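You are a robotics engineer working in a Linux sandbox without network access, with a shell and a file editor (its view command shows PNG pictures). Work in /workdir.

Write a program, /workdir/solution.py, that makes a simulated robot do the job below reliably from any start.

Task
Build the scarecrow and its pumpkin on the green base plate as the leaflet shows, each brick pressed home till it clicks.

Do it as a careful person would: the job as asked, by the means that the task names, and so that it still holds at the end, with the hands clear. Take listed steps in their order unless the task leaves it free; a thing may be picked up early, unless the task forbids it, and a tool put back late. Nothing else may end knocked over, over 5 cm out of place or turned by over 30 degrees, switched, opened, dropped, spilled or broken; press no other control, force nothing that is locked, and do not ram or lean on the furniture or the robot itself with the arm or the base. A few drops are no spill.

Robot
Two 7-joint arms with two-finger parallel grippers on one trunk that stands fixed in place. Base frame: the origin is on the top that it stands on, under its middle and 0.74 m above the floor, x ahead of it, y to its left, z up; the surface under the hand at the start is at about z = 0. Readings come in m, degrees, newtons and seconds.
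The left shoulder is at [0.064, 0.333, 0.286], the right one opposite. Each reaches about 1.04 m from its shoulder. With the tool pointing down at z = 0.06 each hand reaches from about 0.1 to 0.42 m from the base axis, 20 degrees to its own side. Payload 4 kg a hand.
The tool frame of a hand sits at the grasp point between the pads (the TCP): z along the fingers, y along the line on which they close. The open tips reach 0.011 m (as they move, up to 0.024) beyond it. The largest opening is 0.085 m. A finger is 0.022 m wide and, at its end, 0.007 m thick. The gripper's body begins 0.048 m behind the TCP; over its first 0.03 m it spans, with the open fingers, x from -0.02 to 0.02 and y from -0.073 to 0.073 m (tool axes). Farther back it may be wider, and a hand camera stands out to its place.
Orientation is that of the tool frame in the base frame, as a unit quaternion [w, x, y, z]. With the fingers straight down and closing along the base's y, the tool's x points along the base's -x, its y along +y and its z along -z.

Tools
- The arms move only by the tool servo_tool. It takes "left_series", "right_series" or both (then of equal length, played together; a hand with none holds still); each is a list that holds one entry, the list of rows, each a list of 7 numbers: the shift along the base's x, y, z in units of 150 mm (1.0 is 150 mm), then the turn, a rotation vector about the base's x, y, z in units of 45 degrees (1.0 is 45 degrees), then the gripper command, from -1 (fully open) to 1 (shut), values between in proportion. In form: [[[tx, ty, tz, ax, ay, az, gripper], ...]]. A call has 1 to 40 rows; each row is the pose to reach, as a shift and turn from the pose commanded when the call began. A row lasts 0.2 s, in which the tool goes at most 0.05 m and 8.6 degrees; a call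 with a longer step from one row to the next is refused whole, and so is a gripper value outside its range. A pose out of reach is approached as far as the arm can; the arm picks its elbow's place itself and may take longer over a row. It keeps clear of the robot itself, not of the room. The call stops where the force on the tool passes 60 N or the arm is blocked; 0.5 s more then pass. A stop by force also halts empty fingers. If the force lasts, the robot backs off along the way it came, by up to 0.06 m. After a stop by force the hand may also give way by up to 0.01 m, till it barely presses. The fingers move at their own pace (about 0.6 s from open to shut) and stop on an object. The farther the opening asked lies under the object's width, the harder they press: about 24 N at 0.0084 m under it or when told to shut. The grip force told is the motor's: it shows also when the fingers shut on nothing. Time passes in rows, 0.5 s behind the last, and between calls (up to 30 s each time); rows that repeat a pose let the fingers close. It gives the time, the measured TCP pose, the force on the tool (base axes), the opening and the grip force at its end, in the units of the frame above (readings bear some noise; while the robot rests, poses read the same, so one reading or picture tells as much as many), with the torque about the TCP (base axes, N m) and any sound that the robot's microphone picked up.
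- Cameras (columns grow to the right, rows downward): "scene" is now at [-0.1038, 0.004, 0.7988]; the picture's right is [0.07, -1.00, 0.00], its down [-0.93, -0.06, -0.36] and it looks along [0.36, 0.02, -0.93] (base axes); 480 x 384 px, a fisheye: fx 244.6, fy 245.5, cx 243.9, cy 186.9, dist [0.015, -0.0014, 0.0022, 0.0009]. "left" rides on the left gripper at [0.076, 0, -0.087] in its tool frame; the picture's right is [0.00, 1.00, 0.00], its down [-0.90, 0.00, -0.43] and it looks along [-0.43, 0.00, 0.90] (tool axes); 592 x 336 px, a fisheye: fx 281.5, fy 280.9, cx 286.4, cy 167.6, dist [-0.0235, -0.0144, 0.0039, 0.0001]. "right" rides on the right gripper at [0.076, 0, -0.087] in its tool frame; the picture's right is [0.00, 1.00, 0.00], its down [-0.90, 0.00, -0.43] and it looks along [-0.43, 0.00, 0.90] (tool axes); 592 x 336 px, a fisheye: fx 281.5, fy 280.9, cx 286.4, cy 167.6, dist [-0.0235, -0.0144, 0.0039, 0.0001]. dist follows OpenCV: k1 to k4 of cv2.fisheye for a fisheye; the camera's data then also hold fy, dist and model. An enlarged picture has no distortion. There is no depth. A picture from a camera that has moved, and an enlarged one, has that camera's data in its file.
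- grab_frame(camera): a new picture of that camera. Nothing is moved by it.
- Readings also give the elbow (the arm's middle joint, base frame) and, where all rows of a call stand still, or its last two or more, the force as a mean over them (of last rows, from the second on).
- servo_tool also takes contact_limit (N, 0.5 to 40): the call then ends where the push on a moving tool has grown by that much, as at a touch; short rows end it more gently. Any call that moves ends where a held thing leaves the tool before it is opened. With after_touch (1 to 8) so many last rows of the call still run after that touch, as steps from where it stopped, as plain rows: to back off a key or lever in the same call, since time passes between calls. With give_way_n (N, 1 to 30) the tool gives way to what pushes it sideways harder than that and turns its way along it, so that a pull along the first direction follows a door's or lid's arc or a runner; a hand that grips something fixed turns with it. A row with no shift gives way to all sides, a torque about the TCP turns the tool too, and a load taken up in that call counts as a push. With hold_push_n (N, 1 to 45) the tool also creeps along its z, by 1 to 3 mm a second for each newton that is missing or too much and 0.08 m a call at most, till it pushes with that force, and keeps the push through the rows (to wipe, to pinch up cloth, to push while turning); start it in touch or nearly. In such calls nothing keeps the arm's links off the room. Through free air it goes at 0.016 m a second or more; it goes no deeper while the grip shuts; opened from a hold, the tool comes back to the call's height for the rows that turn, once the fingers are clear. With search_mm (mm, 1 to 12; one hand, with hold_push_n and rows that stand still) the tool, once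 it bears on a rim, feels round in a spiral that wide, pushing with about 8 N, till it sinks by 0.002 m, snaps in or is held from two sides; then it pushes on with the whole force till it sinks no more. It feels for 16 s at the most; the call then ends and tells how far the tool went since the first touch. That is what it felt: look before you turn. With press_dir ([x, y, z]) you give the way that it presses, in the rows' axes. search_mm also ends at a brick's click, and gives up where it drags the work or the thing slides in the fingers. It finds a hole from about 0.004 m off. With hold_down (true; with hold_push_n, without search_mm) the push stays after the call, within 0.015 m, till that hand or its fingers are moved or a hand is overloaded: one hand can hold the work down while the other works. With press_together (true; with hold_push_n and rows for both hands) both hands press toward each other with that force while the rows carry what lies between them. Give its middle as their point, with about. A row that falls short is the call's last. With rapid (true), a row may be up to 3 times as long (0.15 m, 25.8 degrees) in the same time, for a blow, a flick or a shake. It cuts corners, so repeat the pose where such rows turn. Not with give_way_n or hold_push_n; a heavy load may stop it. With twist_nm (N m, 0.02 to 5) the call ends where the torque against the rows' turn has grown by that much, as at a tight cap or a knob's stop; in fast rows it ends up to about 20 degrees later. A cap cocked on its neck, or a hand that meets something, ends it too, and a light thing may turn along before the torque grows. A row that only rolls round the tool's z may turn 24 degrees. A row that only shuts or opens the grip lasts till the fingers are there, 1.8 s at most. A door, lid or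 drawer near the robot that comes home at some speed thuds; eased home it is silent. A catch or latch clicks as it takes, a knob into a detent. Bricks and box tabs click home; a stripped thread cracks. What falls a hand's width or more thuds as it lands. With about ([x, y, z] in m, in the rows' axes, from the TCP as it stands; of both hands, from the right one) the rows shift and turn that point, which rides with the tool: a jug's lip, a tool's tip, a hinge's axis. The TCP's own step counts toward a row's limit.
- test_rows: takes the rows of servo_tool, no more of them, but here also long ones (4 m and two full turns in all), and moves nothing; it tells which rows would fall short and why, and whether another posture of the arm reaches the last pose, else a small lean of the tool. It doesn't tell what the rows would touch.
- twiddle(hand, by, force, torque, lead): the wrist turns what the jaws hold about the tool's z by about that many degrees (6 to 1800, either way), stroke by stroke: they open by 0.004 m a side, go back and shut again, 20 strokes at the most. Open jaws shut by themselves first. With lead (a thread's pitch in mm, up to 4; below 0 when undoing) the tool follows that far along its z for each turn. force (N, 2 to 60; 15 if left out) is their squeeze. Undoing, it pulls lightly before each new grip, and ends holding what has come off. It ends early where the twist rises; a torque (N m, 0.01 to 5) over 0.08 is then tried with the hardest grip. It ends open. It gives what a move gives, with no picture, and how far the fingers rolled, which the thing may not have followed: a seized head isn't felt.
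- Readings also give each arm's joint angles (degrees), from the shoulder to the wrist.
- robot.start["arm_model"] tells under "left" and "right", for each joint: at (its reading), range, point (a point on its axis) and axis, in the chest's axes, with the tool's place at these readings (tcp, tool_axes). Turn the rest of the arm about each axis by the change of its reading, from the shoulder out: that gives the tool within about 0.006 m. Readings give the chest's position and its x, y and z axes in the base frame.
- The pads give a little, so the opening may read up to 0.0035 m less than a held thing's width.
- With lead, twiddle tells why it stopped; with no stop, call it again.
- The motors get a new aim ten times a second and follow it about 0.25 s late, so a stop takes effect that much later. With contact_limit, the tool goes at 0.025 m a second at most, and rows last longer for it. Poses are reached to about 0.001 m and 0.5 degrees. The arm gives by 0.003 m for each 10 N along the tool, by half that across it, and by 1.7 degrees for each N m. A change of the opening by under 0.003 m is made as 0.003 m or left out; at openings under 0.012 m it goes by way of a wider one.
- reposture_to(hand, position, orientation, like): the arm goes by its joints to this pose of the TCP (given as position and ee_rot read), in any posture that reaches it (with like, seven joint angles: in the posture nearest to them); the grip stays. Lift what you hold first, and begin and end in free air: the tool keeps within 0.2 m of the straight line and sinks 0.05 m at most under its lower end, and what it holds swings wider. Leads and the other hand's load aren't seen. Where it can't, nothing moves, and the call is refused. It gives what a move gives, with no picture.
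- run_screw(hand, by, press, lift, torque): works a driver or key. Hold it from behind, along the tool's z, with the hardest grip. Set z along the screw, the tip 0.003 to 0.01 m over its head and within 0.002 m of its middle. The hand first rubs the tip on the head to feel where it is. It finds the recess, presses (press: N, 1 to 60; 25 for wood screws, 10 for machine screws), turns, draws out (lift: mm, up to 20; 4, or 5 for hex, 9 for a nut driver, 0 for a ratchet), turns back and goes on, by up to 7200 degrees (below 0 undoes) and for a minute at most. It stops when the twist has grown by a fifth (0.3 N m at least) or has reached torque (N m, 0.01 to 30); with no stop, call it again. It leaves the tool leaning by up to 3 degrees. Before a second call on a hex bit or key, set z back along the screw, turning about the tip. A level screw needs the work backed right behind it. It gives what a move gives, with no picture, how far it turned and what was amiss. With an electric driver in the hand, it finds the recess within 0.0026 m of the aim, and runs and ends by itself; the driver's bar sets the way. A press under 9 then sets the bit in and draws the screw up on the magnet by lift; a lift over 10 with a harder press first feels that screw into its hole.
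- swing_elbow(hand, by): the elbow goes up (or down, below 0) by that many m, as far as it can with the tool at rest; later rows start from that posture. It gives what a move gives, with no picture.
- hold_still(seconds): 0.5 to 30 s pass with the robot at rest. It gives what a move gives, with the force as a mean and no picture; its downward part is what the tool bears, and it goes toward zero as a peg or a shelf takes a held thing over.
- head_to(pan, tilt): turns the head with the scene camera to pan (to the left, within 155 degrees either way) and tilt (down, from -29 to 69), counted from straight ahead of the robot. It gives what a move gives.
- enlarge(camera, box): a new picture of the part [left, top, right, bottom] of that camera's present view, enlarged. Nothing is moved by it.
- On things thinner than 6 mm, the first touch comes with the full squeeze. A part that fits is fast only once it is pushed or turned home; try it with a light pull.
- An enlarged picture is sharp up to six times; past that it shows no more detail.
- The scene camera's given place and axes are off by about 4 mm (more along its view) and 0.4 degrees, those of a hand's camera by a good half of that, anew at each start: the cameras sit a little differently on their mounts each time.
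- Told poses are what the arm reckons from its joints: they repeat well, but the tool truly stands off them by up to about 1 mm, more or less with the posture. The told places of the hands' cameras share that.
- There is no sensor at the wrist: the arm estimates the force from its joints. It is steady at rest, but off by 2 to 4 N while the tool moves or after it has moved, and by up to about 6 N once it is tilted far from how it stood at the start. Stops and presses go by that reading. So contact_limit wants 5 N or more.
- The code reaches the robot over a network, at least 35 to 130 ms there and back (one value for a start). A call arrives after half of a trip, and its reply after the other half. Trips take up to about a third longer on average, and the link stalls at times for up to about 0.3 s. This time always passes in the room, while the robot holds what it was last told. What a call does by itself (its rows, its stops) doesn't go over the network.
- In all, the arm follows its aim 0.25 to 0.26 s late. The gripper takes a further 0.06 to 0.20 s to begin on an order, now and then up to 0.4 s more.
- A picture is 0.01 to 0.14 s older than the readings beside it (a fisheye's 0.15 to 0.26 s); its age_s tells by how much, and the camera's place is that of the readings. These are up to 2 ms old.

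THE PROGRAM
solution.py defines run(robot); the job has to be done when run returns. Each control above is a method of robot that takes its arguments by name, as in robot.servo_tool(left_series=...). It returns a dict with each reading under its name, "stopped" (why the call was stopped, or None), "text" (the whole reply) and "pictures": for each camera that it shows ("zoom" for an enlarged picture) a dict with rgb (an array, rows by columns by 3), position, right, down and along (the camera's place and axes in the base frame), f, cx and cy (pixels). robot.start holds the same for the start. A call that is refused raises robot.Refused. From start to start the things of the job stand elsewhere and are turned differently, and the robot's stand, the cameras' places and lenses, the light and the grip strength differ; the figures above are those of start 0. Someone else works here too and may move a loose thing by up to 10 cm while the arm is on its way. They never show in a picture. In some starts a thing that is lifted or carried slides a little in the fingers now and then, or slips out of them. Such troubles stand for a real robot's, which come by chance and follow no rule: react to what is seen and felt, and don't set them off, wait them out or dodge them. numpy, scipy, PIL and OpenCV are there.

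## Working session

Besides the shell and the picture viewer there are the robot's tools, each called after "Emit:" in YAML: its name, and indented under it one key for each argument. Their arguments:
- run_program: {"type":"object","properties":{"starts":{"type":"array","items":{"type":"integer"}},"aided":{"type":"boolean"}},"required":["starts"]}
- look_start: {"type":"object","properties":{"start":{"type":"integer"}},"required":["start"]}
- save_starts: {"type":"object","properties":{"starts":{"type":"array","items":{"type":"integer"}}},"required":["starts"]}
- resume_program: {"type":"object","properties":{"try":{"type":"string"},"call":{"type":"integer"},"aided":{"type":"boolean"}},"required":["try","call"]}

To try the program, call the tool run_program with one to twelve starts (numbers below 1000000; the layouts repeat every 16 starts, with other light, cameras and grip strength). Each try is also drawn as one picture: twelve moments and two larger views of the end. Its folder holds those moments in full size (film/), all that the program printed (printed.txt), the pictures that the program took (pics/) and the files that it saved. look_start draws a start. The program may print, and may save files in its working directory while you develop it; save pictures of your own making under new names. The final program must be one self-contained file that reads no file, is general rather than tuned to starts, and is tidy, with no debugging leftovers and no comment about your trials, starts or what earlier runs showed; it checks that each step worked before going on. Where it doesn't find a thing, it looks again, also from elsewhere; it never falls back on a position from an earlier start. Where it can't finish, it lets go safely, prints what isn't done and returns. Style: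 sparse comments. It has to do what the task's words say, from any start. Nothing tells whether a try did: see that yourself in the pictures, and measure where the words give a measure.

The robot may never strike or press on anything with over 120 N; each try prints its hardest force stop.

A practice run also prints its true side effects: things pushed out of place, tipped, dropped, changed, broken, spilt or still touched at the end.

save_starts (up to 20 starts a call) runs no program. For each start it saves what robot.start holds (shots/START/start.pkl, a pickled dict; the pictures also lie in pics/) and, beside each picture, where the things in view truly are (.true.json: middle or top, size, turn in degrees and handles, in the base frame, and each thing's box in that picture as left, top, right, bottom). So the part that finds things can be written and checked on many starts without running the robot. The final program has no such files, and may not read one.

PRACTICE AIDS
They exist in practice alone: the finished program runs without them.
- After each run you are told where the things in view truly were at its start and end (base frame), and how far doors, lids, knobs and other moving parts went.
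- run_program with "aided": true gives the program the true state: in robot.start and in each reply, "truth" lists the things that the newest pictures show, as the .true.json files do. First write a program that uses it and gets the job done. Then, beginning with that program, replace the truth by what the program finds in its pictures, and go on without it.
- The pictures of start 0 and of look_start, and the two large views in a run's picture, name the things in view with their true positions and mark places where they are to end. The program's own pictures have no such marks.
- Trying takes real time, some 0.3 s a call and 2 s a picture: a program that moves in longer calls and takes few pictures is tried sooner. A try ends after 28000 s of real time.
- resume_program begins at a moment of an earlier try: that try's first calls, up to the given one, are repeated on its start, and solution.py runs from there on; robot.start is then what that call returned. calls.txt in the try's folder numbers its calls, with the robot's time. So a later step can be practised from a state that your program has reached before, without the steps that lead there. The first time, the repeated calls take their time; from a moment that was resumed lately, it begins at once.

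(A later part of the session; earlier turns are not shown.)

```bash
cd /workdir && cat src/20_vision.py src/25_finding.py src/27_things.py
```

```text
# ---------------------------------------------------------------- pictures

class View:
    """A distortion-free picture with the pose of its camera."""

    def __init__(self, rgb, frame, f, cx, cy):
        self.rgb, self.frame, self.f, self.centre = rgb, frame, f, np.array([cx, cy])
        self.eye = frame[:3, 3]
        self.smooth = cv2.GaussianBlur(rgb.astype(np.float32), (0, 0), 0.8)
        self.screens, self.white = [], None
        self.blank = np.zeros(rgb.shape[:2], bool)

    def project(self, points):
        p = (points - self.eye) @ self.frame[:3, :3]
        return self.f * p[..., :2] / np.maximum(p[..., 2:], 1e-3) + self.centre

    def rays(self, pixels):
        flat = (np.asarray(pixels, float) - self.centre) / self.f
        return np.concatenate([flat, np.ones_like(flat[..., :1])], -1) @ self.frame[:3, :3].T

    def on_plane(self, pixels, z):
        rays = self.rays(pixels)
        return self.eye + rays * (z - self.eye[2]) / np.minimum(rays[..., 2:], -1e-3)

    def contains(self, pixels, margin=2):
        return ((pixels > margin) & (pixels < np.array(self.rgb.shape[1::-1]) - 1 - margin)).all(-1)

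    def shows(self, points):
        return self.contains(self.project(points)) & ~hidden(points, self.eye, self.screens)

    def grain(self, point):
        """Metres per pixel at a point."""
        return (point - self.eye) @ self.frame[:3, 2] / self.f

    def sample(self, image, pixels):
        pixels = pixels.astype(np.float32)
        return cv2.remap(image, pixels[..., 0], pixels[..., 1], cv2.INTER_LINEAR, borderMode=cv2.BORDER_REPLICATE)

    def patch(self, point, grain, half):
        """The view turned toward a point and resampled to a given grain."""
        along = unit(point - self.eye)
        right = unit(np.cross(self.frame[:3, 1], along))
        frame = pose(self.eye, np.c_[right, np.cross(along, right), along])
        f = np.linalg.norm(point - self.eye) / grain
        grid = (np.mgrid[-half:half + 1, -half:half + 1][::-1].transpose(1, 2, 0)) / f
        points = self.eye + np.dstack([grid, np.ones(grid.shape[:2])]) @ frame[:3, :3].T
        source = self.rgb.astype(np.float32)
        if grain > 1.3 * self.grain(point):
            source = cv2.GaussianBlur(source, (0, 0), 0.4 * grain / self.grain(point))
        pixels = self.project(points)
        result = View(self.sample(source, pixels), frame, f, half, half)
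        result.blank = ~self.contains(pixels, 0)
        result.screens, result.white = self.screens, self.white
        return result

    def covered(self):
        """The pixels that show nothing, or only a screen."""
        mask = self.blank.astype(np.uint8)
        for solid in self.screens:
            corners = solid.corners()
            if ((corners - self.eye) @ self.frame[:3, 2]).min() > 0.01:
                cv2.fillConvexPoly(mask, cv2.convexHull(np.round(self.project(corners)).astype(np.int32)), 1)
        return mask > 0

    def colours(self, points):
        return self.sample(self.smooth, self.project(points)[None])[0]


def camera_frame(picture):
    u, _, vt = np.linalg.svd(np.array([picture["right"], picture["down"], picture["along"]]).T)
    return pose(picture["position"], u @ vt)


def edge_offsets(view, frame, edges, reach):
    """For each edge sample: pixel, normal, offset to the best edge nearby, and that edge's clearness."""
    points = apply(frame, edges[:, :3])
    pixels = view.project(points)
    along = view.project(points + edges[:, 3:6] @ frame[:3, :3].T * 1e-4) - pixels
    along = unit(along)
    normal = np.c_[along[:, 1], -along[:, 0]]
    steps = np.arange(-int(reach) - 3, int(reach) + 4)
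    grid = pixels[:, None] + steps[:, None] * normal[:, None]
    strips = [view.sample(view.smooth, grid + side * along[:, None]) for side in (-1.2, 0, 1.2)]
    profile = sum(strips) / 3
    slope = (profile[:, 2:] - profile[:, :-2]) / 2
    across = np.linalg.norm(slope, axis=2)
    lengthwise = np.linalg.norm(strips[2] - strips[0], axis=2)[:, 1:-1] / 2.4
    clear = np.maximum(across - 1.2 * lengthwise, 0) / (np.linalg.norm(profile[:, 1:-1], axis=2) + 25)
    clear = clear ** 2 / (clear ** 2 + 0.014 ** 2)
    holes = edges[:, 6] == HOLE
    clear[holes] *= slope[holes].sum(2) < 0
    peak = (across[:, 1:-1] >= across[:, :-2]) & (across[:, 1:-1] > across[:, 2:])
    merit = peak * clear[:, 1:-1] * np.exp(-0.5 * (steps[2:-2] / (0.7 * reach)) ** 2)
    rows, best = np.arange(len(edges)), merit.argmax(1) + 1
    before, at, after = (across[rows, best + k] for k in (-1, 0, 1))
    offset = steps[1:-1][best] + 0.5 * (before - after) / np.minimum(before - 2 * at + after, -1e-6)
    return pixels, normal, offset, clear[rows, best] * peak[rows, best - 1]


class Fit:
    """A shape's pose, brought onto the edges of a picture; outline and detail tell how well, from 0 to 1."""

    def __init__(self, view, shape, guess, slack, reach=0.002):
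        self.view, self.shape, self.frame = view, shape, guess
        self.outline = self.detail = self.shown = 0.0
        grain = view.grain(guess[:3, 3])
        self.tight = max(0.7, 0.00015 / grain)
        stiffness = np.diag(1 / np.r_[slack[:3], np.radians(slack[3:])] ** 2)
        reach = max(reach / grain, 2.5)
        for span in np.r_[np.geomspace(reach, 2.5 * self.tight, 5), 2.5 * self.tight]:
            edges = self.visible_edges()
            if len(edges) < 20:
                return
            pixels, normal, offset, clear = edge_offsets(view, self.frame, edges, span)
            targets = pixels + normal * offset[:, None]
            weight = clear * np.where(edges[:, 6] == STUD, 0.3, 1.0)
            for scale in (0.6 * span, 0.35 * span, 0.25 * span):
                points = apply(self.frame, edges[:, :3])
                error = ((targets - view.project(points)) * normal).sum(1)
                depth = (points - view.eye) @ view.frame[:3, 2]
                slant = -((pixels - view.centre) * normal).sum(1)
                pull = np.c_[view.f * normal, slant] / depth[:, None] @ view.frame[:3, :3].T
                jacobian = np.c_[pull, np.cross(points - self.frame[:3, 3], pull)]
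                w = weight / (1 + (error / scale) ** 2) ** 2 / (3 * scale) ** 2
                self.information = jacobian.T @ (jacobian * w[:, None])
                force = jacobian.T @ (w * error) + stiffness @ difference(guess, self.frame)
                self.frame = moved(self.frame, np.linalg.solve(self.information + stiffness, force))
        self.measure()

    def visible_edges(self):
        edges = self.shape.seen_from(apply(inverse(self.frame), self.view.eye))
        shown = self.view.shows(apply(self.frame, edges[:, :3]))
        self.shown = shown.mean()
        return edges[shown]

    def measure(self):
        edges = self.visible_edges()
        if len(edges) >= 20:
            _, _, offset, clear = edge_offsets(self.view, self.frame, edges, 2.5 * self.tight)
            hit = clear * np.exp(-0.5 * (offset / (1.3 * self.tight)) ** 2)
            outer, inner = np.isin(edges[:, 6], (EDGE, FLANK)), np.isin(edges[:, 6], (HOLE, INSIDE))
            self.outline = hit[outer].sum() / max(outer.sum(), 8)
            self.detail = hit[inner].mean() if inner.sum() > 10 else 0.8 * self.outline

    @property
    def agreement(self):
        return (self.outline + self.detail + min(self.outline, self.detail)) / 3


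# ---------------------------------------------------------------- finding bricks

# Bounds of log(red / green), log(green / blue) and log(brightness), against the grey of the board.
COLOURS = {
    "green": ((-3.0, -0.9), (0.3, 1.8), (-1.8, 0.3)),
    "brown": ((0.38, 0.8), (0.4, 1.5), (-1.9, -0.5)),
    "blue": ((-2.5, -0.3), (-1.6, -0.5), (-1.6, 0.4)),
    "red": ((1.05, 2.8), (-0.2, 1.1), (-1.3, 0.4)),
    "yellow": ((0.15, 0.47), (1.4, 3.2), (-0.7, 0.6)),
    "orange": ((0.55, 1.0), (1.15, 2.6), (-0.8, 0.6)),
    "black": ((-0.3, 0.35), (-0.4, 0.7), (-4.0, -1.3)),
}
COLOUR_BLUR = np.array([0.07, 0.18, 0.18])
SEARCH_GRAIN = 0.001
DIRECTIONS = 8


def likeness(rgb, white, colour):
    logs = np.log((rgb + 8) / (white + 8))
    tint = np.stack([logs[..., 0] - logs[..., 1], logs[..., 1] - logs[..., 2],
                     np.log((rgb.max(-1) + 8) / (white.mean() + 8))], -1)
    low, high = np.array(COLOURS[colour]).T
    return np.exp(-0.5 * (((tint - np.clip(tint, low, high)) / COLOUR_BLUR) ** 2).sum(-1)).astype(np.float32)


def ring(pixels, outward, count=28):
    """Points spread along the outline of some pixels, moved outward."""
    hull = cv2.convexHull(pixels.astype(np.float32))[:, 0]
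    sides = np.roll(hull, -1, 0) - hull
    ends = np.cumsum(np.linalg.norm(sides, axis=1))
    along = (np.arange(count) + 0.5) / count * ends[-1]
    k = np.searchsorted(ends, along)
    way = unit(sides[k])
    return hull[k] + sides[k] - way * (ends[k] - along)[:, None] + outward * np.c_[way[:, 1], -way[:, 0]]


class Matcher:
    """Scores the poses of one kind of brick in a picture, at all shifts within a radius."""

    def __init__(self, view, kind, centre, radius):
        self.kind, self.reach = kind, int(radius / SEARCH_GRAIN)
        self.view = view.patch(centre, SEARCH_GRAIN, self.reach + int(1.25 * kind.radius / SEARCH_GRAIN) + 24)
        rgb = self.view.smooth
        bright = np.linalg.norm(rgb, axis=2)
        down, right = np.gradient(rgb, axis=(0, 1))
        maps = []
        for angle in np.arange(DIRECTIONS) * np.pi / DIRECTIONS:
            c, s = np.cos(angle), np.sin(angle)
            excess = np.linalg.norm(c * down - s * right, axis=2) - 1.2 * np.linalg.norm(c * right + s * down, axis=2)
            excess = np.maximum(excess, 0) / (bright + 25)
            maps.append(cv2.GaussianBlur(excess / (excess + 0.05), (0, 0), 0.8))
        wide = cv2.GaussianBlur(bright, (0, 0), 3.5)
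        maps.append(np.clip(4 * (wide - cv2.GaussianBlur(bright, (0, 0), 1.0)) / (wide + 25), -0.5, 1))
        maps.append(likeness(rgb, view.white, kind.colour))
        maps = np.array(maps, np.float32)
        maps[:, cv2.dilate(self.view.covered().astype(np.uint8), None) > 0] = np.r_[[0.15] * DIRECTIONS, 0, 0.4][:, None]
        self.windows = sliding_window_view(maps, (2 * self.reach + 1,) * 2, axis=(1, 2))

    def match(self, frame):
        """The best score of an attitude, and its pose at that shift."""
        view, kind = self.view, self.kind
        eye = apply(inverse(frame), view.eye)
        edges = kind.sketch.seen_from(eye)
        pixels = view.project(apply(frame, edges[:, :3]))
        along = view.project(apply(frame, edges[:, :3] + 0.001 * edges[:, 3:6])) - pixels
        direction = np.round(np.arctan2(along[:, 1], along[:, 0]) / np.pi * DIRECTIONS) % DIRECTIONS
        parts = [(pixels, direction, 1.0),
                 (ring(view.project(apply(frame, kind.body.corners())), -2.5), DIRECTIONS + 1, 0.5),
                 (ring(view.project(apply(frame, kind.hull.corners())), 2.5), DIRECTIONS + 1, -0.5)]
        if eye[2] > 0.3 * np.linalg.norm(eye):
            parts.append((view.project(apply(frame, kind.studs)), DIRECTIONS, 0.25))
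        score = 0
        for pixels, channel, weight in parts:
            column, row = np.clip(np.round(pixels - self.reach), 0, self.windows.shape[1] - 1).astype(int).T
            score = score + weight * self.windows[np.asarray(channel, int), row, column].mean(0)
        row, column = np.unravel_index(score.argmax(), score.shape)
        pixel = view.project(frame[:3, 3]) + [column - self.reach, row - self.reach]
        return score[row, column], pose(view.on_plane(pixel, frame[2, 3]), frame[:3, :3])


def merit_of(kind, fit):
    """From 0 to 1: how well the edges, the studs and the colour of a fitted brick bear it out."""
    view, grain = fit.view, fit.view.grain(fit.frame[:3, 3])
    hues = []
    for solid, outward in ((kind.body, -0.0025), (kind.hull, 0.003)):
        pixels = ring(view.project(apply(fit.frame, solid.corners())), outward / grain, 48)
        points = view.eye + view.rays(pixels) * grain * view.f
        points = points[view.shows(points)]
        hues.append(likeness(view.colours(points), view.white, kind.colour).mean() if len(points) > 4 else 0.3)
    merit = 0.45 * fit.outline + 0.2 * fit.detail + 0.35 * (hues[0] - hues[1])
    if grain < 0.0007 and abs(unit(view.eye - fit.frame[:3, 3]) @ fit.frame[:3, 2]) > 0.55:
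        merit *= min(1.0, 0.5 + 1.5 * fit.detail)
    return merit * min(1.0, 0.5 + 0.6 * fit.shown)


class Brick:
    """A loose brick, and how sure the sight of it was."""

    def __init__(self, kind, frame, merit=1.0):
        self.kind, self.frame, self.merit = kind, frame, merit

    @property
    def middle(self):
        return apply(self.frame, self.kind.body.frame[:3, 3])

    @property
    def solid(self):
        return self.kind.hull.placed(self.frame)


def resting(kind, attitude, point, floor):
    """The pose of a brick with its middle over a point and its lowest corner at the floor's height."""
    frame = pose(point, attitude[:3, :3]) @ inverse(kind.body.frame)
    return shift(z=floor - apply(frame, kind.hull.corners())[:, 2].min()) @ frame


def best_turns(matcher, attitude, period, point, floor):
    """The two best turns about the vertical of a brick in some attitude: score, yaw and pose."""
    kind = matcher.kind
    yaws = np.arange(0, period, yaw_step(kind))
    first = [matcher.match(resting(kind, turn(Z, yaw) @ attitude, point, floor(point))) for yaw in yaws]
    scores = np.array([score for score, _ in first])
    peaks = np.flatnonzero((scores >= np.roll(scores, 1)) & (scores >= np.roll(scores, -1)) & (scores > 0.25))
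    for k in peaks[np.argsort(-scores[peaks])][:2]:
        middle = apply(first[k][1], kind.body.frame[:3, 3])
        score, frame = matcher.match(resting(kind, turn(Z, yaws[k]) @ attitude, middle, floor(middle)))
        yield score, yaws[k], frame


def yaw_step(kind):
    return np.clip(np.degrees(0.002 / kind.radius), 3, 8)


def locate(view, kind, point, radius, floor, fallen=False):
    """The best match for an upright or fallen brick near a point; floor(point) is the height it lies at."""
    matcher = Matcher(view, kind, point, radius)
    steepest = min(30.0, np.degrees(0.6 * BOARD_SIZE[2] / kind.b))
    guesses = []
    for score, yaw, frame in best_turns(matcher, np.eye(4), kind.turns[1], point, floor):
        middle = apply(frame, kind.body.frame[:3, 3])
        lowest = min(map(floor, disc(middle, kind.radius)))
        guesses += [] if fallen else [(score, frame)]
        for way, slope, more in itertools.product(range(0, 360, 45), (1.7, 2.3) if fallen else (0.5, 1.1), (-1, 0, 1)):
            attitude = turn(turn(Z, yaw + way)[:3, 0], slope * steepest) @ turn(Z, yaw + more * yaw_step(kind))
            score, frame = matcher.match(resting(kind, attitude, middle, lowest))
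            guesses.append((score - 0.01, frame))
    guesses = sorted(guesses, key=lambda guess: -guess[0])[:3]
    for attitude, period in kind.fallen if fallen else ():
        guesses += [(score, frame) for score, _, frame in best_turns(matcher, attitude, period, point, floor)]
    found = [refine(view, kind, frame) for score, frame in guesses if score > 0.25]
    return max(found, key=lambda brick: brick.merit, default=None)


def refine(view, kind, frame, reach=0.002):
    fit = Fit(view, kind.shape, frame, (0.005, 0.005, 0.005, 8, 8, 8), reach)
    fit = Fit(view, kind.shape, fit.frame, (0.004, 0.004, 0.003, 5, 5, 5), 0.001)
    return Brick(kind, fit.frame, merit_of(kind, fit))


def coloured_spots(view, colour):
    """Points on the table that stand out from their surroundings in a colour."""
    middle = view.on_plane(np.array(view.rgb.shape[1::-1]) / 2, 0.015)
    scale = min(1.0, view.grain(middle) / 0.002)
    small = cv2.resize(view.smooth, None, fx=scale, fy=scale, interpolation=cv2.INTER_AREA)
    free = cv2.resize((~view.covered()).astype(np.float32), small.shape[1::-1], interpolation=cv2.INTER_AREA)
    like = likeness(small, view.white, colour) * free
    size = 0.001 * scale / view.grain(middle)
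    inner = cv2.GaussianBlur(like, (0, 0), 7 * size)
    strength = inner - (0 if colour == "green" else cv2.GaussianBlur(like, (0, 0), 40 * size))
    peaks = (strength > 0.3) & (strength == cv2.dilate(strength, np.ones((int(24 * size) | 1,) * 2)))
    pixels = np.argwhere(peaks)[np.argsort(-strength[peaks]), ::-1]
    return view.on_plane((pixels + 0.5) / scale - 0.5, 0.018)


def bricks_in(view, floor, wanted, beyond_doubt):
    """All bricks that a picture shows, at the points for which wanted(point) holds."""
    found = []
    for colour in dict.fromkeys(kind.colour for kind in KINDS[1:]):
        for point in coloured_spots(view, colour):
            if not wanted(point) or any(b.kind.colour == colour and b.solid.distance(point) < 0.008 for b in found):
                continue
            seen = []
            for fallen in (False, True):
                if all(brick.merit < beyond_doubt for brick in seen):
                    more = [locate(view, kind, point, kind.radius, floor, fallen) for kind in KINDS if kind.colour == colour]
                    for brick in filter(None, more):
                        brick.merit -= 0.05 * fallen
                        if brick.merit > 0.4 and brick.solid.distance(point) < 0.01:
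                            seen.append(brick)
            if seen:
                found.append(max(seen, key=lambda brick: brick.merit))
    return found


# ---------------------------------------------------------------- finding the board, the leaflet and the bin

def border(length, width, grow, z=0.0):
    """Points along the four sides of a rectangle, without its corners, each moved outward."""
    t = np.linspace(-0.42, 0.42, 8)[:, None]
    sides = [t * length * X + s * (width / 2 + grow) * Y for s in (-1, 1)]
    sides += [t * width * Y + s * (length / 2 + grow) * X for s in (-1, 1)]
    return np.vstack(sides) + z * Z


SHEET = shift(z=LEAFLET_HEIGHT / 2) @ turn(X, np.degrees(np.arctan2(LEAFLET_HEIGHT, LEAFLET_RUN)))
SHEET_LENGTH = np.hypot(LEAFLET_HEIGHT, LEAFLET_RUN)


# Probes: points that look pale, and for each two more of which at least one looks warm.

def board_probes(d):
    return np.array([border(*BOARD_SIZE[:2], grow, BOARD_SIZE[2]) for grow in (-d, d, d)])


def leaflet_probes(d):
    return apply(SHEET, [border(LEAFLET_WIDTH, SHEET_LENGTH, grow) for grow in (-d, d, d)])


def bin_probes(d):
    length, width, height = BIN_SIZE
    wall, contents = border(length, width, -0.006, 0.75 * height), border(length / 3, width / 3, 0, height / 2)
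    return np.array([np.vstack([wall, wall])] + [np.vstack([border(length, width, d, z), contents]) for z in (height, 0)])


def paleness(view, grey):
    """1 where a picture is about as pale as a given grey, -1 where it is as warm as wood, else 0."""
    warmth = np.log((view.smooth[..., 0] + 8) / (view.smooth[..., 2] + 8) * (grey[2] + 8) / (grey[0] + 8))
    result = np.interp(warmth, (-0.25, -0.1, 0.24, 0.42), (0, 1, 1, -1)) * ~view.covered()
    return np.pad(result[1:-1, 1:-1], 1).astype(np.float32)


def find_pale(view, pale, probes, period, allowed):
    """The pose of a pale thing on the wooden table, and a score up to 1."""
    matrix = view.frame[:3, :3].astype(np.float32)

    def ranked(places, yaws, d):
        points = probes(d)
        offsets = (places - view.eye).astype(np.float32) @ matrix
        results = []
        for yaw in yaws:
            p = offsets[:, None] + apply(turn(Z, yaw), points.reshape(-1, 3)).astype(np.float32) @ matrix
            values = view.sample(pale, view.f * p[..., :2] / p[..., 2:] + view.centre).reshape(-1, *points.shape[:2])
            scores = (values[:, 0] - np.minimum(values[:, 1], values[:, 2])).mean(1) / 2
            results.append(np.c_[scores, places[:, :2], np.full(len(places), yaw)])
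        results = np.vstack(results)
        return results[np.argsort(-results[:, 0])]

    def refined(guess):
        for step, d in ((0.005, 0.008), (0.0015, 0.004)):
            around = np.mgrid[-5:6, -5:6, 0:1].reshape(3, -1).T * step
            guess = ranked(around + [*guess[1:3], 0], guess[3] + np.arange(-5, 6) * step * 200, d)[0]
        return guess

    places = np.mgrid[0.1:1.1:0.02, -0.95:0.95:0.02, 0:1].reshape(3, -1).T
    guesses, found = ranked(places[allowed(places)], np.arange(0, period, 5), 0.018), []
    for _ in range(5):
        found.append(refined(guesses[0]))
        guesses = guesses[(apart(guesses[:, 1:], guesses[0, 1:]) > 0.04) | (np.abs(wrap(guesses[:, 3] - guesses[0, 3])) > 20)]
    score, x, y, yaw = max(found, key=lambda guess: guess[0])
    return shift(x, y) @ turn(Z, yaw), score
```

```bash
cd /workdir && cat src/30_motion.py src/40_world.py
```

```text
# ---------------------------------------------------------------- the arms

SAFE_HEIGHT = 0.35
ROW_SHIFT, ROW_TURN = 0.04, 7.5
LASTING_LAG = 0.6  # the share of the hand's lag that outlasts a short move
SIDE_STIFFNESS = 2000  # N/m
MOST_GIVE = 0.036  # how far the aim may lie under a pressing hand
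OUTWARD_GIVE = 0.85  # how far a loaded hand gives outward for its way up, per metre of reach


def straight(a, b, step=ROW_SHIFT):
    """Poses from a (left out) to b, a row apart."""
    distance, angle = gap(b, a)
    count = int(np.ceil(max(distance / step, angle / ROW_TURN, 1e-3)))
    return [moved(a, difference(b, a) * k / count) for k in range(1, count + 1)]


def split_turn(a, b):
    """The turn from a to b as a tilt (rotation vector) and a following spin about the vertical (degrees)."""
    x, y, z, w = Rotation.from_matrix(b[:3, :3] @ a[:3, :3].T).as_quat()
    spin = wrap(np.degrees(2 * np.arctan2(z, w)))
    return rotation_vector(turn(Z, -spin)[:3, :3] @ b[:3, :3] @ a[:3, :3].T), spin


class Chain:
    """An arm's kinematics, to foresee where its joints go."""

    def __init__(self, model, chest):
        self.rest = np.radians(model["at"])
        self.points = apply(chest, model["point"])
        self.axes = unit(np.array(model["axis"]) @ chest[:3, :3].T)
        self.tool = chest @ pose(model["tcp"], np.array(model["tool_axes"]).T)
        self.low, self.high = np.radians(np.array(model["range"]) + [3, -3]).T
        self.low[3] = np.radians(16)
        self.shoulder = np.r_[self.points[0, :2], self.points[1, 2]]

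    def forward(self, joints):
        matrix, origin = np.eye(3), np.zeros(3)
        points, axes = [], []
        for point, axis, angle in zip(self.points, self.axes, joints - self.rest):
            points.append(matrix @ point + origin)
            axes.append(matrix @ axis)
            matrix = matrix @ rotation(axis * angle)
            origin = points[-1] - matrix @ point
        return pose(origin, matrix) @ self.tool, np.array(points), np.array(axes)

    def solve(self, joints, target, rounds=3):
        for _ in range(rounds):
            tool, points, axes = self.forward(joints)
            error = difference(target, tool)
            jacobian = np.c_[np.cross(axes, tool[:3, 3] - points), axes].T
            joints = joints + jacobian.T @ np.linalg.solve(jacobian @ jacobian.T + 1e-5 * np.eye(6), error)
        return joints, points, np.abs(error).max()

    def track(self, joints, path):
        """The joints at the end of a path and points along the forearm on the way; None if out of range."""
        low, high = np.minimum(self.low, joints - 0.02), np.maximum(self.high, joints + 0.02)
        forearm = []
        for target in path:
            before = joints
            joints, points, error = self.solve(joints, target)
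            if error > 0.004 or (joints < low).any() or (joints > high).any() or np.abs(joints - before).max() > 0.6:
                return None
            forearm.append(np.linspace(points[3], points[5], 6))
        return joints, np.vstack(forearm)

    def polar(self, point):
        x, y = point[:2] - self.shoulder[:2]
        return np.hypot(x, y), np.degrees(np.arctan2(y, x))

    def at(self, radius, azimuth, z):
        return np.r_[self.shoulder[:2] + radius * turn(Z, azimuth)[:2, 0], z]

    def toward(self, azimuth):
        return pose(self.at(0.5, azimuth, SAFE_HEIGHT)) @ turn(Z, azimuth - 180) @ DOWN

    def stretch(self, tool):
        return np.linalg.norm(apply(tool, -WRIST_DEPTH * Z) - self.shoulder)

    def raised(self, tool, z, straighten=False):
        """The pose lifted to a height, and drawn in if the arm would be too short there."""
        result = shift(z=z - tool[2, 3]) @ tool
        if straighten:
            back = np.r_[0, 0, 0, split_turn(tool, DOWN)[0]] * np.clip((z - tool[2, 3]) / 0.22, 0, 1)
            result = moved(result @ shift(z=-0.6 * WRIST_DEPTH), back) @ shift(z=0.6 * WRIST_DEPTH)
            result[2, 3] = z
        inward = unit((self.shoulder - apply(tool, -WRIST_DEPTH * Z)) * [1, 1, 0])
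        limit = max(0.7, self.stretch(tool))
        for _ in range(60):
            if self.stretch(result) <= limit:
                break
            result = pose(0.005 * inward) @ result
        return result

    def perch(self, tool):
        """An upright pose high above a tool pose, and the plain elbow-up posture for it."""
        radius, azimuth = self.polar(apply(tool, -0.5 * WRIST_DEPTH * Z))
        roll = np.clip(wrap(split_turn(DOWN, tool)[1] - azimuth + 180), -165, 165)
        target = pose(self.at(np.clip(radius, 0.36, 0.55), azimuth, SAFE_HEIGHT)) @ turn(Z, azimuth + roll - 180) @ DOWN
        joints = np.radians([azimuth * np.sign(self.axes[0, 2]), 20, 0, 70, 0, 90, 0])
        upright, _, axes = self.forward(joints)
        joints[6] = np.radians(split_turn(upright, target)[1]) * np.sign(axes[6, 2])
        return target, self.solve(joints, target, 8)[0]

    def crossings(self, a, b):
        """Ways from a to b: in a line or round the shoulder, spinning the short or the long way."""
        tilt, short = split_turn(a, b)
        (radius_a, azimuth_a), (radius_b, azimuth_b) = self.polar(a[:3, 3]), self.polar(b[:3, 3])
        for spin, round_about in itertools.product((short, short - np.copysign(360, short)), (False, True)):
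            length = np.linalg.norm(b[:3, 3] - a[:3, 3])
            if round_about:
                length += max(radius_a, radius_b) * np.radians(abs(azimuth_b - azimuth_a)) * 0.4
            angle = np.hypot(spin, np.degrees(np.linalg.norm(tilt)))
            count = int(np.ceil(max(length / ROW_SHIFT, angle / ROW_TURN, 1e-3)))
            path = []
            for t in np.arange(1, count + 1) / count:
                position = a[:3, 3] + t * (b[:3, 3] - a[:3, 3])
                if round_about:
                    position = self.at(radius_a + t * (radius_b - radius_a),
                                       azimuth_a + t * (azimuth_b - azimuth_a), position[2])
                path.append(pose(position, rotation(Z * np.radians(spin) * t) @ rotation(tilt * t) @ a[:3, :3]))
            yield path

    def routes(self, joints, a, b, skin, solids):
        """Free and reachable paths from a to b (up, across, down), lowest first, each with its last joints."""
        lowest = max(a[2, 3], b[2, 3])
        room_a, room_b = (min(0.012, clearance(apply(end, skin), solids)) - 0.002 for end in (a, b))
        heights = np.arange(lowest, max(lowest, SAFE_HEIGHT) + 0.03, 0.05)
        for straighten, z in itertools.product((False, True), heights):
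            over_a, over_b = self.raised(a, z, straighten), self.raised(b, z, straighten)
            up, down = straight(a, over_a), straight(over_b, b)
            if clearance(swept(up, skin), solids) < room_a or clearance(swept(down, skin), solids) < room_b:
                continue
            near = gap(over_a, over_b)[0] < 0.03 and gap(over_a, over_b)[1] < 10
            for across in self.crossings(over_a, over_b):
                if clearance(swept(across, skin), solids) < (min(room_a, room_b) if near else 0.015):
                    continue
                path = up + across + across[-1:] + down
                result = self.track(joints, path)
                if result and clearance(result[1], solids, 0.06) >= 0.055:
                    yield path, result[0]


class Lens:
    """A camera that takes enlarged, distortion-free pictures."""

    def __init__(self, robot, name):
        self.robot, self.name = robot, name
        self.data = robot.start["pictures"][name]
        self.correction, self.white = np.eye(4), None

    def picture(self, frame, points):
        """A view that takes in the points, and the camera's pose as the robot tells it."""
        data = self.data
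        p = apply(inverse(frame), points)
        angle = np.minimum(np.arctan2(np.hypot(p[:, 0], p[:, 1]), p[:, 2]), 1.3)
        bent = angle * (1 + sum(k * angle ** (2 * n + 2) for n, k in enumerate(data["dist"])))
        pixels = unit(p[:, :2]) * bent[:, None] * data["f"] + [data["cx"], data["cy"]]
        size = np.array(data["rgb"].shape[1::-1])
        half = np.minimum(max(np.ptp(pixels, axis=0).max() / 2, 30), np.minimum(size / 2 - 1, 0.68 * size.min()))
        middle = np.clip((pixels.min(0) + pixels.max(0)) / 2, half, size - 1 - half)
        box = [int(v) for v in (*(middle - half), *(middle + half))]
        zoom = self.robot.enlarge(camera=self.name, box=box)["pictures"]["zoom"]
        told = camera_frame(zoom)
        view = View(np.asarray(zoom["rgb"]), told @ self.correction, zoom["f"], zoom["cx"], zoom["cy"])
        view.white = self.white
        return view, told


class Ear:
    """Counts the bricks that are home: those that clicked, less those that popped off again."""

    def __init__(self):
        self.home = 0

    def listen(self, reply):
        heard = reply.get("heard") or ""
        self.home += heard.count("click") - heard.count("pop")
        return reply


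class Arm:
    def __init__(self, robot, name, ear):
        self.robot, self.name, self.ear, self.reply = robot, name, ear, robot.start
        chest = pose(robot.start["chest position"], np.array(robot.start["chest axes"]).T)
        self.chain = Chain(robot.start["arm_model"][name], chest)
        self.lens = Lens(robot, name)
        self.aim, self.opening = self.tool, FULL_OPENING
        self.parked = self.calibrated = False
        self.idle_force = self.force

    def reading(self, what):
        return self.reply[f"{self.name}_{what}"]

    @property
    def tool(self):
        w, x, y, z = self.reading("ee_rot")
        return pose(self.reading("position"), Rotation.from_quat([x, y, z, w]).as_matrix())

    @property
    def joints(self):
        return np.radians(self.reading("joint angles"))

    @property
    def width(self):
        return self.reading("width")

    @property
    def force(self):
        return np.array(self.reading("wrist_force"))

    def series(self, path):
        grip = float(np.clip(1 - 2 * self.opening / FULL_OPENING, -1, 1))
        steps = [difference(target, self.aim) / np.repeat([0.15, np.pi / 4], 3) for target in path]
        return {f"{self.name}_series": [[[*map(float, step), grip] for step in steps]]}

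    def first_part(self, path):
        turned = [gap(target, self.aim)[1] > 165 for target in path[:40]]
        return turned.index(True) if any(turned) else len(turned)

    def can_follow(self, path):
        return "fall short" not in self.robot.test_rows(**self.series(path[:self.first_part(path)]))["text"]

    def follow(self, path, **options):
        """Plays a path, one pose a row. Returns why it stopped early, or None."""
        self.parked = False
        while path:
            count = self.first_part(path)
            self.reply = self.ear.listen(self.robot.servo_tool(**self.series(path[:count]), **options))
            self.aim, path = path[count - 1], path[count:]
            note_reply(self, options)  #D
            stopped = self.reply["stopped"] or ("out of reach" if "out of reach" in self.reply["text"] else None)
            if stopped:
                self.aim = self.tool
                return stopped
        return None

    def go(self, path):
        stopped = self.follow(path)
        if stopped:
            raise Trouble(f"the {self.name} arm stopped: {stopped}")

    def feel_toward(self, target):
        """Goes gently toward a pose, till a touch holds the hand twice at one place. Returns the way left."""
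        for _ in range(4):
            before = self.tool
            if not self.follow(straight(self.aim, target, 0.005), contact_limit=8):
                return 0.0
            if min(gap(self.tool, before)[0], gap(self.tool, target)[0]) < 0.002:
                break
        return gap(self.tool, target)[0]

    def settle(self, target):
        """Goes to a pose nearby, making up for the lag that the joints' friction leaves."""
        path = straight(self.aim, moved(target, LASTING_LAG * difference(self.aim, self.tool)), 0.01)
        self.go(path + path[-1:])
        self.idle_force = self.force

    def dab(self, target, height):
        """Goes to a height over a pose nearby and comes down on it gently."""
        over = shift(z=height) @ moved(target, LASTING_LAG * difference(self.aim, self.tool) * [1, 1, 0, 0, 0, 1])
        up = straight(self.aim, shift(z=over[2, 3] - self.aim[2, 3]) @ self.aim, 0.006)
        down = straight(over, shift(z=-height) @ over, 0.002)
        self.go(up + up[-1:] + straight(up[-1], over, 0.004) + down + down[-1:])

    def press(self, most, lowest, count):
        """Presses straight down, step by step, till so many bricks are home, a force is reached or the hand slips."""
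        start, before = self.tool[:3, 3], self.ear.home  #D
        start = self.tool[:3, 3]
        give = Z + OUTWARD_GIVE * (start - self.chain.shoulder) * [1, 1, 0]
        curve = []  #D
        while self.ear.home < count and self.tool[2, 3] - self.aim[2, 3] < MOST_GIVE:
            force, point = self.force - self.idle_force, self.tool[:3, 3]
            curve.append((point, force))  #D
            if force[2] > most or point[2] < lowest or apart(point, start) > 0.004:
                break
            step = -0.002 * Z if force[2] < 2 else force * [1, 1, 0] / SIDE_STIFFNESS - 0.002 * give
            if self.follow([pose(step) @ self.aim] * 2):
                break
        note_curve(curve + [(self.tool[:3, 3], self.force - self.idle_force)] * (self.ear.home >= count), self.ear.home - before)  #D

    def dwell(self, count):
        """Keeps up a press for a moment, as a click may come late."""
        if self.ear.home < count:
            self.follow([self.aim] * 5)
            note("  dwell", "CLICK" * (self.ear.home >= count))  #D

    def unload(self):
        self.go(straight(self.aim, self.tool, 0.006))

    def back_off(self, height):
        """Takes the load off a pressing hand and lifts it straight up."""
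        free = self.tool
        self.go(straight(self.aim, free, 0.006) + straight(free, shift(z=height) @ free, 0.015))

    def grip(self, opening):
        self.opening = opening
        self.follow([self.aim])

    def reposture(self, target, joints):
        x, y, z, w = Rotation.from_matrix(target[:3, :3]).as_quat()
        self.parked = False
        self.reply = self.robot.reposture_to(hand=self.name, position=target[:3, 3].tolist(),
                                             orientation=[float(v) for v in (w, x, y, z)],
                                             like=np.degrees(joints).tolist())
        self.ear.listen(self.reply)
        self.aim = self.tool
        if gap(self.tool, target)[0] > 0.01:
            raise Trouble(f"the {self.name} arm did not get to its new posture")

    def body(self):
        """Rough solids for the links and the hand."""
        _, points, _ = self.chain.forward(self.joints)
        links = [rod(points[a], points[b], radius) for a, b, radius in ((1, 3, 0.055), (3, 5, 0.05))]
        return links + [solid.placed(self.tool) for solid in HAND_BODY + finger_solids(self.width)]

    def look(self, points):
        view, told = self.lens.picture(self.tool @ CAMERA_MOUNT, points)
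        view.tool = told @ inverse(CAMERA_MOUNT)
        view.screens = [s.placed(view.tool).grown(0.001) for s in finger_solids(self.width)]
        return view


# ---------------------------------------------------------------- the table and what is on it

class Step:
    """A brick of the leaflet: its middle in studs from the plate's middle, and the height it stands at.

    Its spots are where it is pressed: the middle, and then over each end of what bears it.
    """

    def __init__(self, name, kind, across, back, height, angle=0, studs=4, ends=0.0):
        self.name, self.kind, self.studs = name, kind, studs
        self.seat = shift(across * PITCH, back * PITCH, height + kind.height) @ turn(Z, angle)
        self.spots = [shift(x * PITCH) for x in dict.fromkeys((0, ends, -ends))]


STEPS = [
    Step("left boot", FOOT, -2, 0.5, 0, 90, studs=6, ends=0.5),
    Step("right boot", FOOT, 2, 0.5, 0, 90, studs=6, ends=0.5),
    Step("left leg", LEG, -2, 1, BRICK_HEIGHT),
    Step("right leg", LEG, 2, 1, BRICK_HEIGHT),
    Step("hips", HIPS, 0, 1, 2 * BRICK_HEIGHT, studs=8, ends=2),
    Step("chest", CHEST, 0, 1, 3 * BRICK_HEIGHT, studs=8, ends=1),
    Step("arms", ARMS, 0, 1, 4 * BRICK_HEIGHT, studs=8, ends=1),
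    Step("left hand", HAND, -3, 1, 5 * BRICK_HEIGHT),
    Step("right hand", HAND, 3, 1, 5 * BRICK_HEIGHT),
    Step("head", ROUND, 0, 1, 5 * BRICK_HEIGHT),
    Step("brim", BRIM, 0, 1, 6 * BRICK_HEIGHT),
    Step("hat", HAT, 0, 1, 6 * BRICK_HEIGHT + PLATE_HEIGHT),
    Step("pumpkin", ROUND, 0, -2, 0),
]

TABLE = block((-2, 2), (-2, 2), (-1, 0))
BOARD, TUB = (Solid(shift(z=size[2] / 2), np.array(size) / 2) for size in (BOARD_SIZE, BIN_SIZE))
BIN = [TUB.grown([0.006, 0.006, 0]), TUB.grown([-0.03, -0.03, 0.025])]
LEAFLET = [Solid(SHEET @ shift(z=-0.03), (LEAFLET_WIDTH / 2, SHEET_LENGTH / 2, 0.03)),
           block((-LEAFLET_WIDTH / 2, LEAFLET_WIDTH / 2), (0.03, 0.12), (0, LEAFLET_HEIGHT / 2))]
MAST = [rod((0, 0, 0), (0, 0, 0.06), 0.052), block((-0.12, 0.072), (-0.027, 0.027), (0.055, 0.115)),
        rod((0, 0, 0.1), (-0.125, 0, 0.66), 0.022)]


class World:
    def __init__(self, shoulders):
        self.plate = self.board = self.leaflet = self.bin = None
        self.built, self.loose = [], []
        self.trunk = list(MAST)
        for shoulder in shoulders:
            self.trunk += [rod(shoulder * [1, 1, 0], shoulder, 0.05), rod(shoulder - 0.06 * Z, shoulder + 0.05 * Z, 0.072)]

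    def structure(self):
        """The plate with the bricks that are on it, in the plate's frame."""
        parts = [BASE.shape.placed(np.eye(4))] + [step.kind.shape.placed(step.seat) for step in self.built]
        return Shape(np.vstack([part.edges for part in parts]), [s for part in parts for s in part.solids])

    def tower(self):
        return [step.kind.hull.placed(self.plate @ step.seat) for step in self.built]

    def next_step(self):
        return next((step for step in STEPS if step not in self.built), None)

    def uncovered(self):
        """The built steps with nothing on them, the latest first."""
        hulls = [step.kind.hull.placed(step.seat) for step in self.built]
        return [step for step in reversed(self.built)
                if clearance(apply(step.seat, step.kind.studs + 0.001 * Z), hulls) > 0]

    def top(self):
        return self.plate[2, 3] + STUD_HEIGHT + max([0] + [step.seat[2, 3] for step in self.built])

    def furniture(self):
        solids = [] if self.leaflet is None else [s.placed(self.leaflet) for s in LEAFLET]
        return solids + ([] if self.bin is None else [s.placed(self.bin) for s in BIN])

    def ground(self):
        return [TABLE] + ([] if self.board is None else [BOARD.grown([0.003, 0.003, 0]).placed(self.board)])

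    def things(self, but=None):
        solids = self.trunk + [s.grown(0.004) for s in self.furniture()]
        if self.plate is not None:
            solids += [BASE.hull.placed(self.plate)] + self.tower()
        return solids + [brick.solid for brick in self.loose if brick is not but]

    def solids(self, but=None):
        return self.ground() + self.things(but)

    def off_board(self, point):
        """How far a point is beyond the board's edge; below zero on the board."""
        if self.board is None:
            return np.inf
        return (np.abs(apply(inverse(self.board), point))[..., :2] - BOARD.half[:2]).max(-1)

    def off_plate(self, point):
        if self.plate is None:
            return np.inf
        return (np.abs(apply(inverse(self.plate), point))[..., :2] - BASE.body.half[:2]).max(-1)

    def plate_is_level(self):
        return self.off_board(apply(self.plate, BASE.body.corners())).max() < 0.03

    def floor(self, point):
        """The height at which a loose brick lies at a point."""
        if self.off_plate(point) < 0:
            return self.plate[2, 3] + STUD_HEIGHT
        return BOARD_SIZE[2] if self.off_board(point) < 0 else 0.0

    def of_kind(self, kind):
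        return [brick for brick in self.loose if brick.kind is kind]

    def strays(self):
        """The loose bricks that lie on the plate or on what is built."""
        return [brick for brick in self.loose if self.off_plate(apply(brick.frame, brick.kind.skin)).min() < -0.004]

    def forget(self, brick):
        self.loose = [other for other in self.loose if other is not brick]

    def free_spots(self, kind):
        """Places on the board or close beside it, each with the room round it."""
        points = apply(self.board, np.mgrid[-0.42:0.43:0.035, -0.21:0.22:0.03, 0:1].reshape(3, -1).T)
        edge = self.off_board(points)
        points[:, 2] = np.where(edge < 0, BOARD_SIZE[2], 0)
        room = np.min([solid.distance(points + 0.01 * Z) for solid in self.things()], 0)
        room = np.minimum(room, np.abs(edge) + np.where(edge < 0, 0.012, -0.005)) - kind.radius
        return [(point, min(space, 0.05)) for point, space in zip(points, room) if space > 0.02]

    def nudge(self, offset):
        """Shifts all that the head camera placed."""
        for name in ("board", "leaflet", "bin"):
            if getattr(self, name) is not None:
                setattr(self, name, pose(offset) @ getattr(self, name))
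        for brick in self.loose:
            brick.frame = pose(offset) @ brick.frame
```

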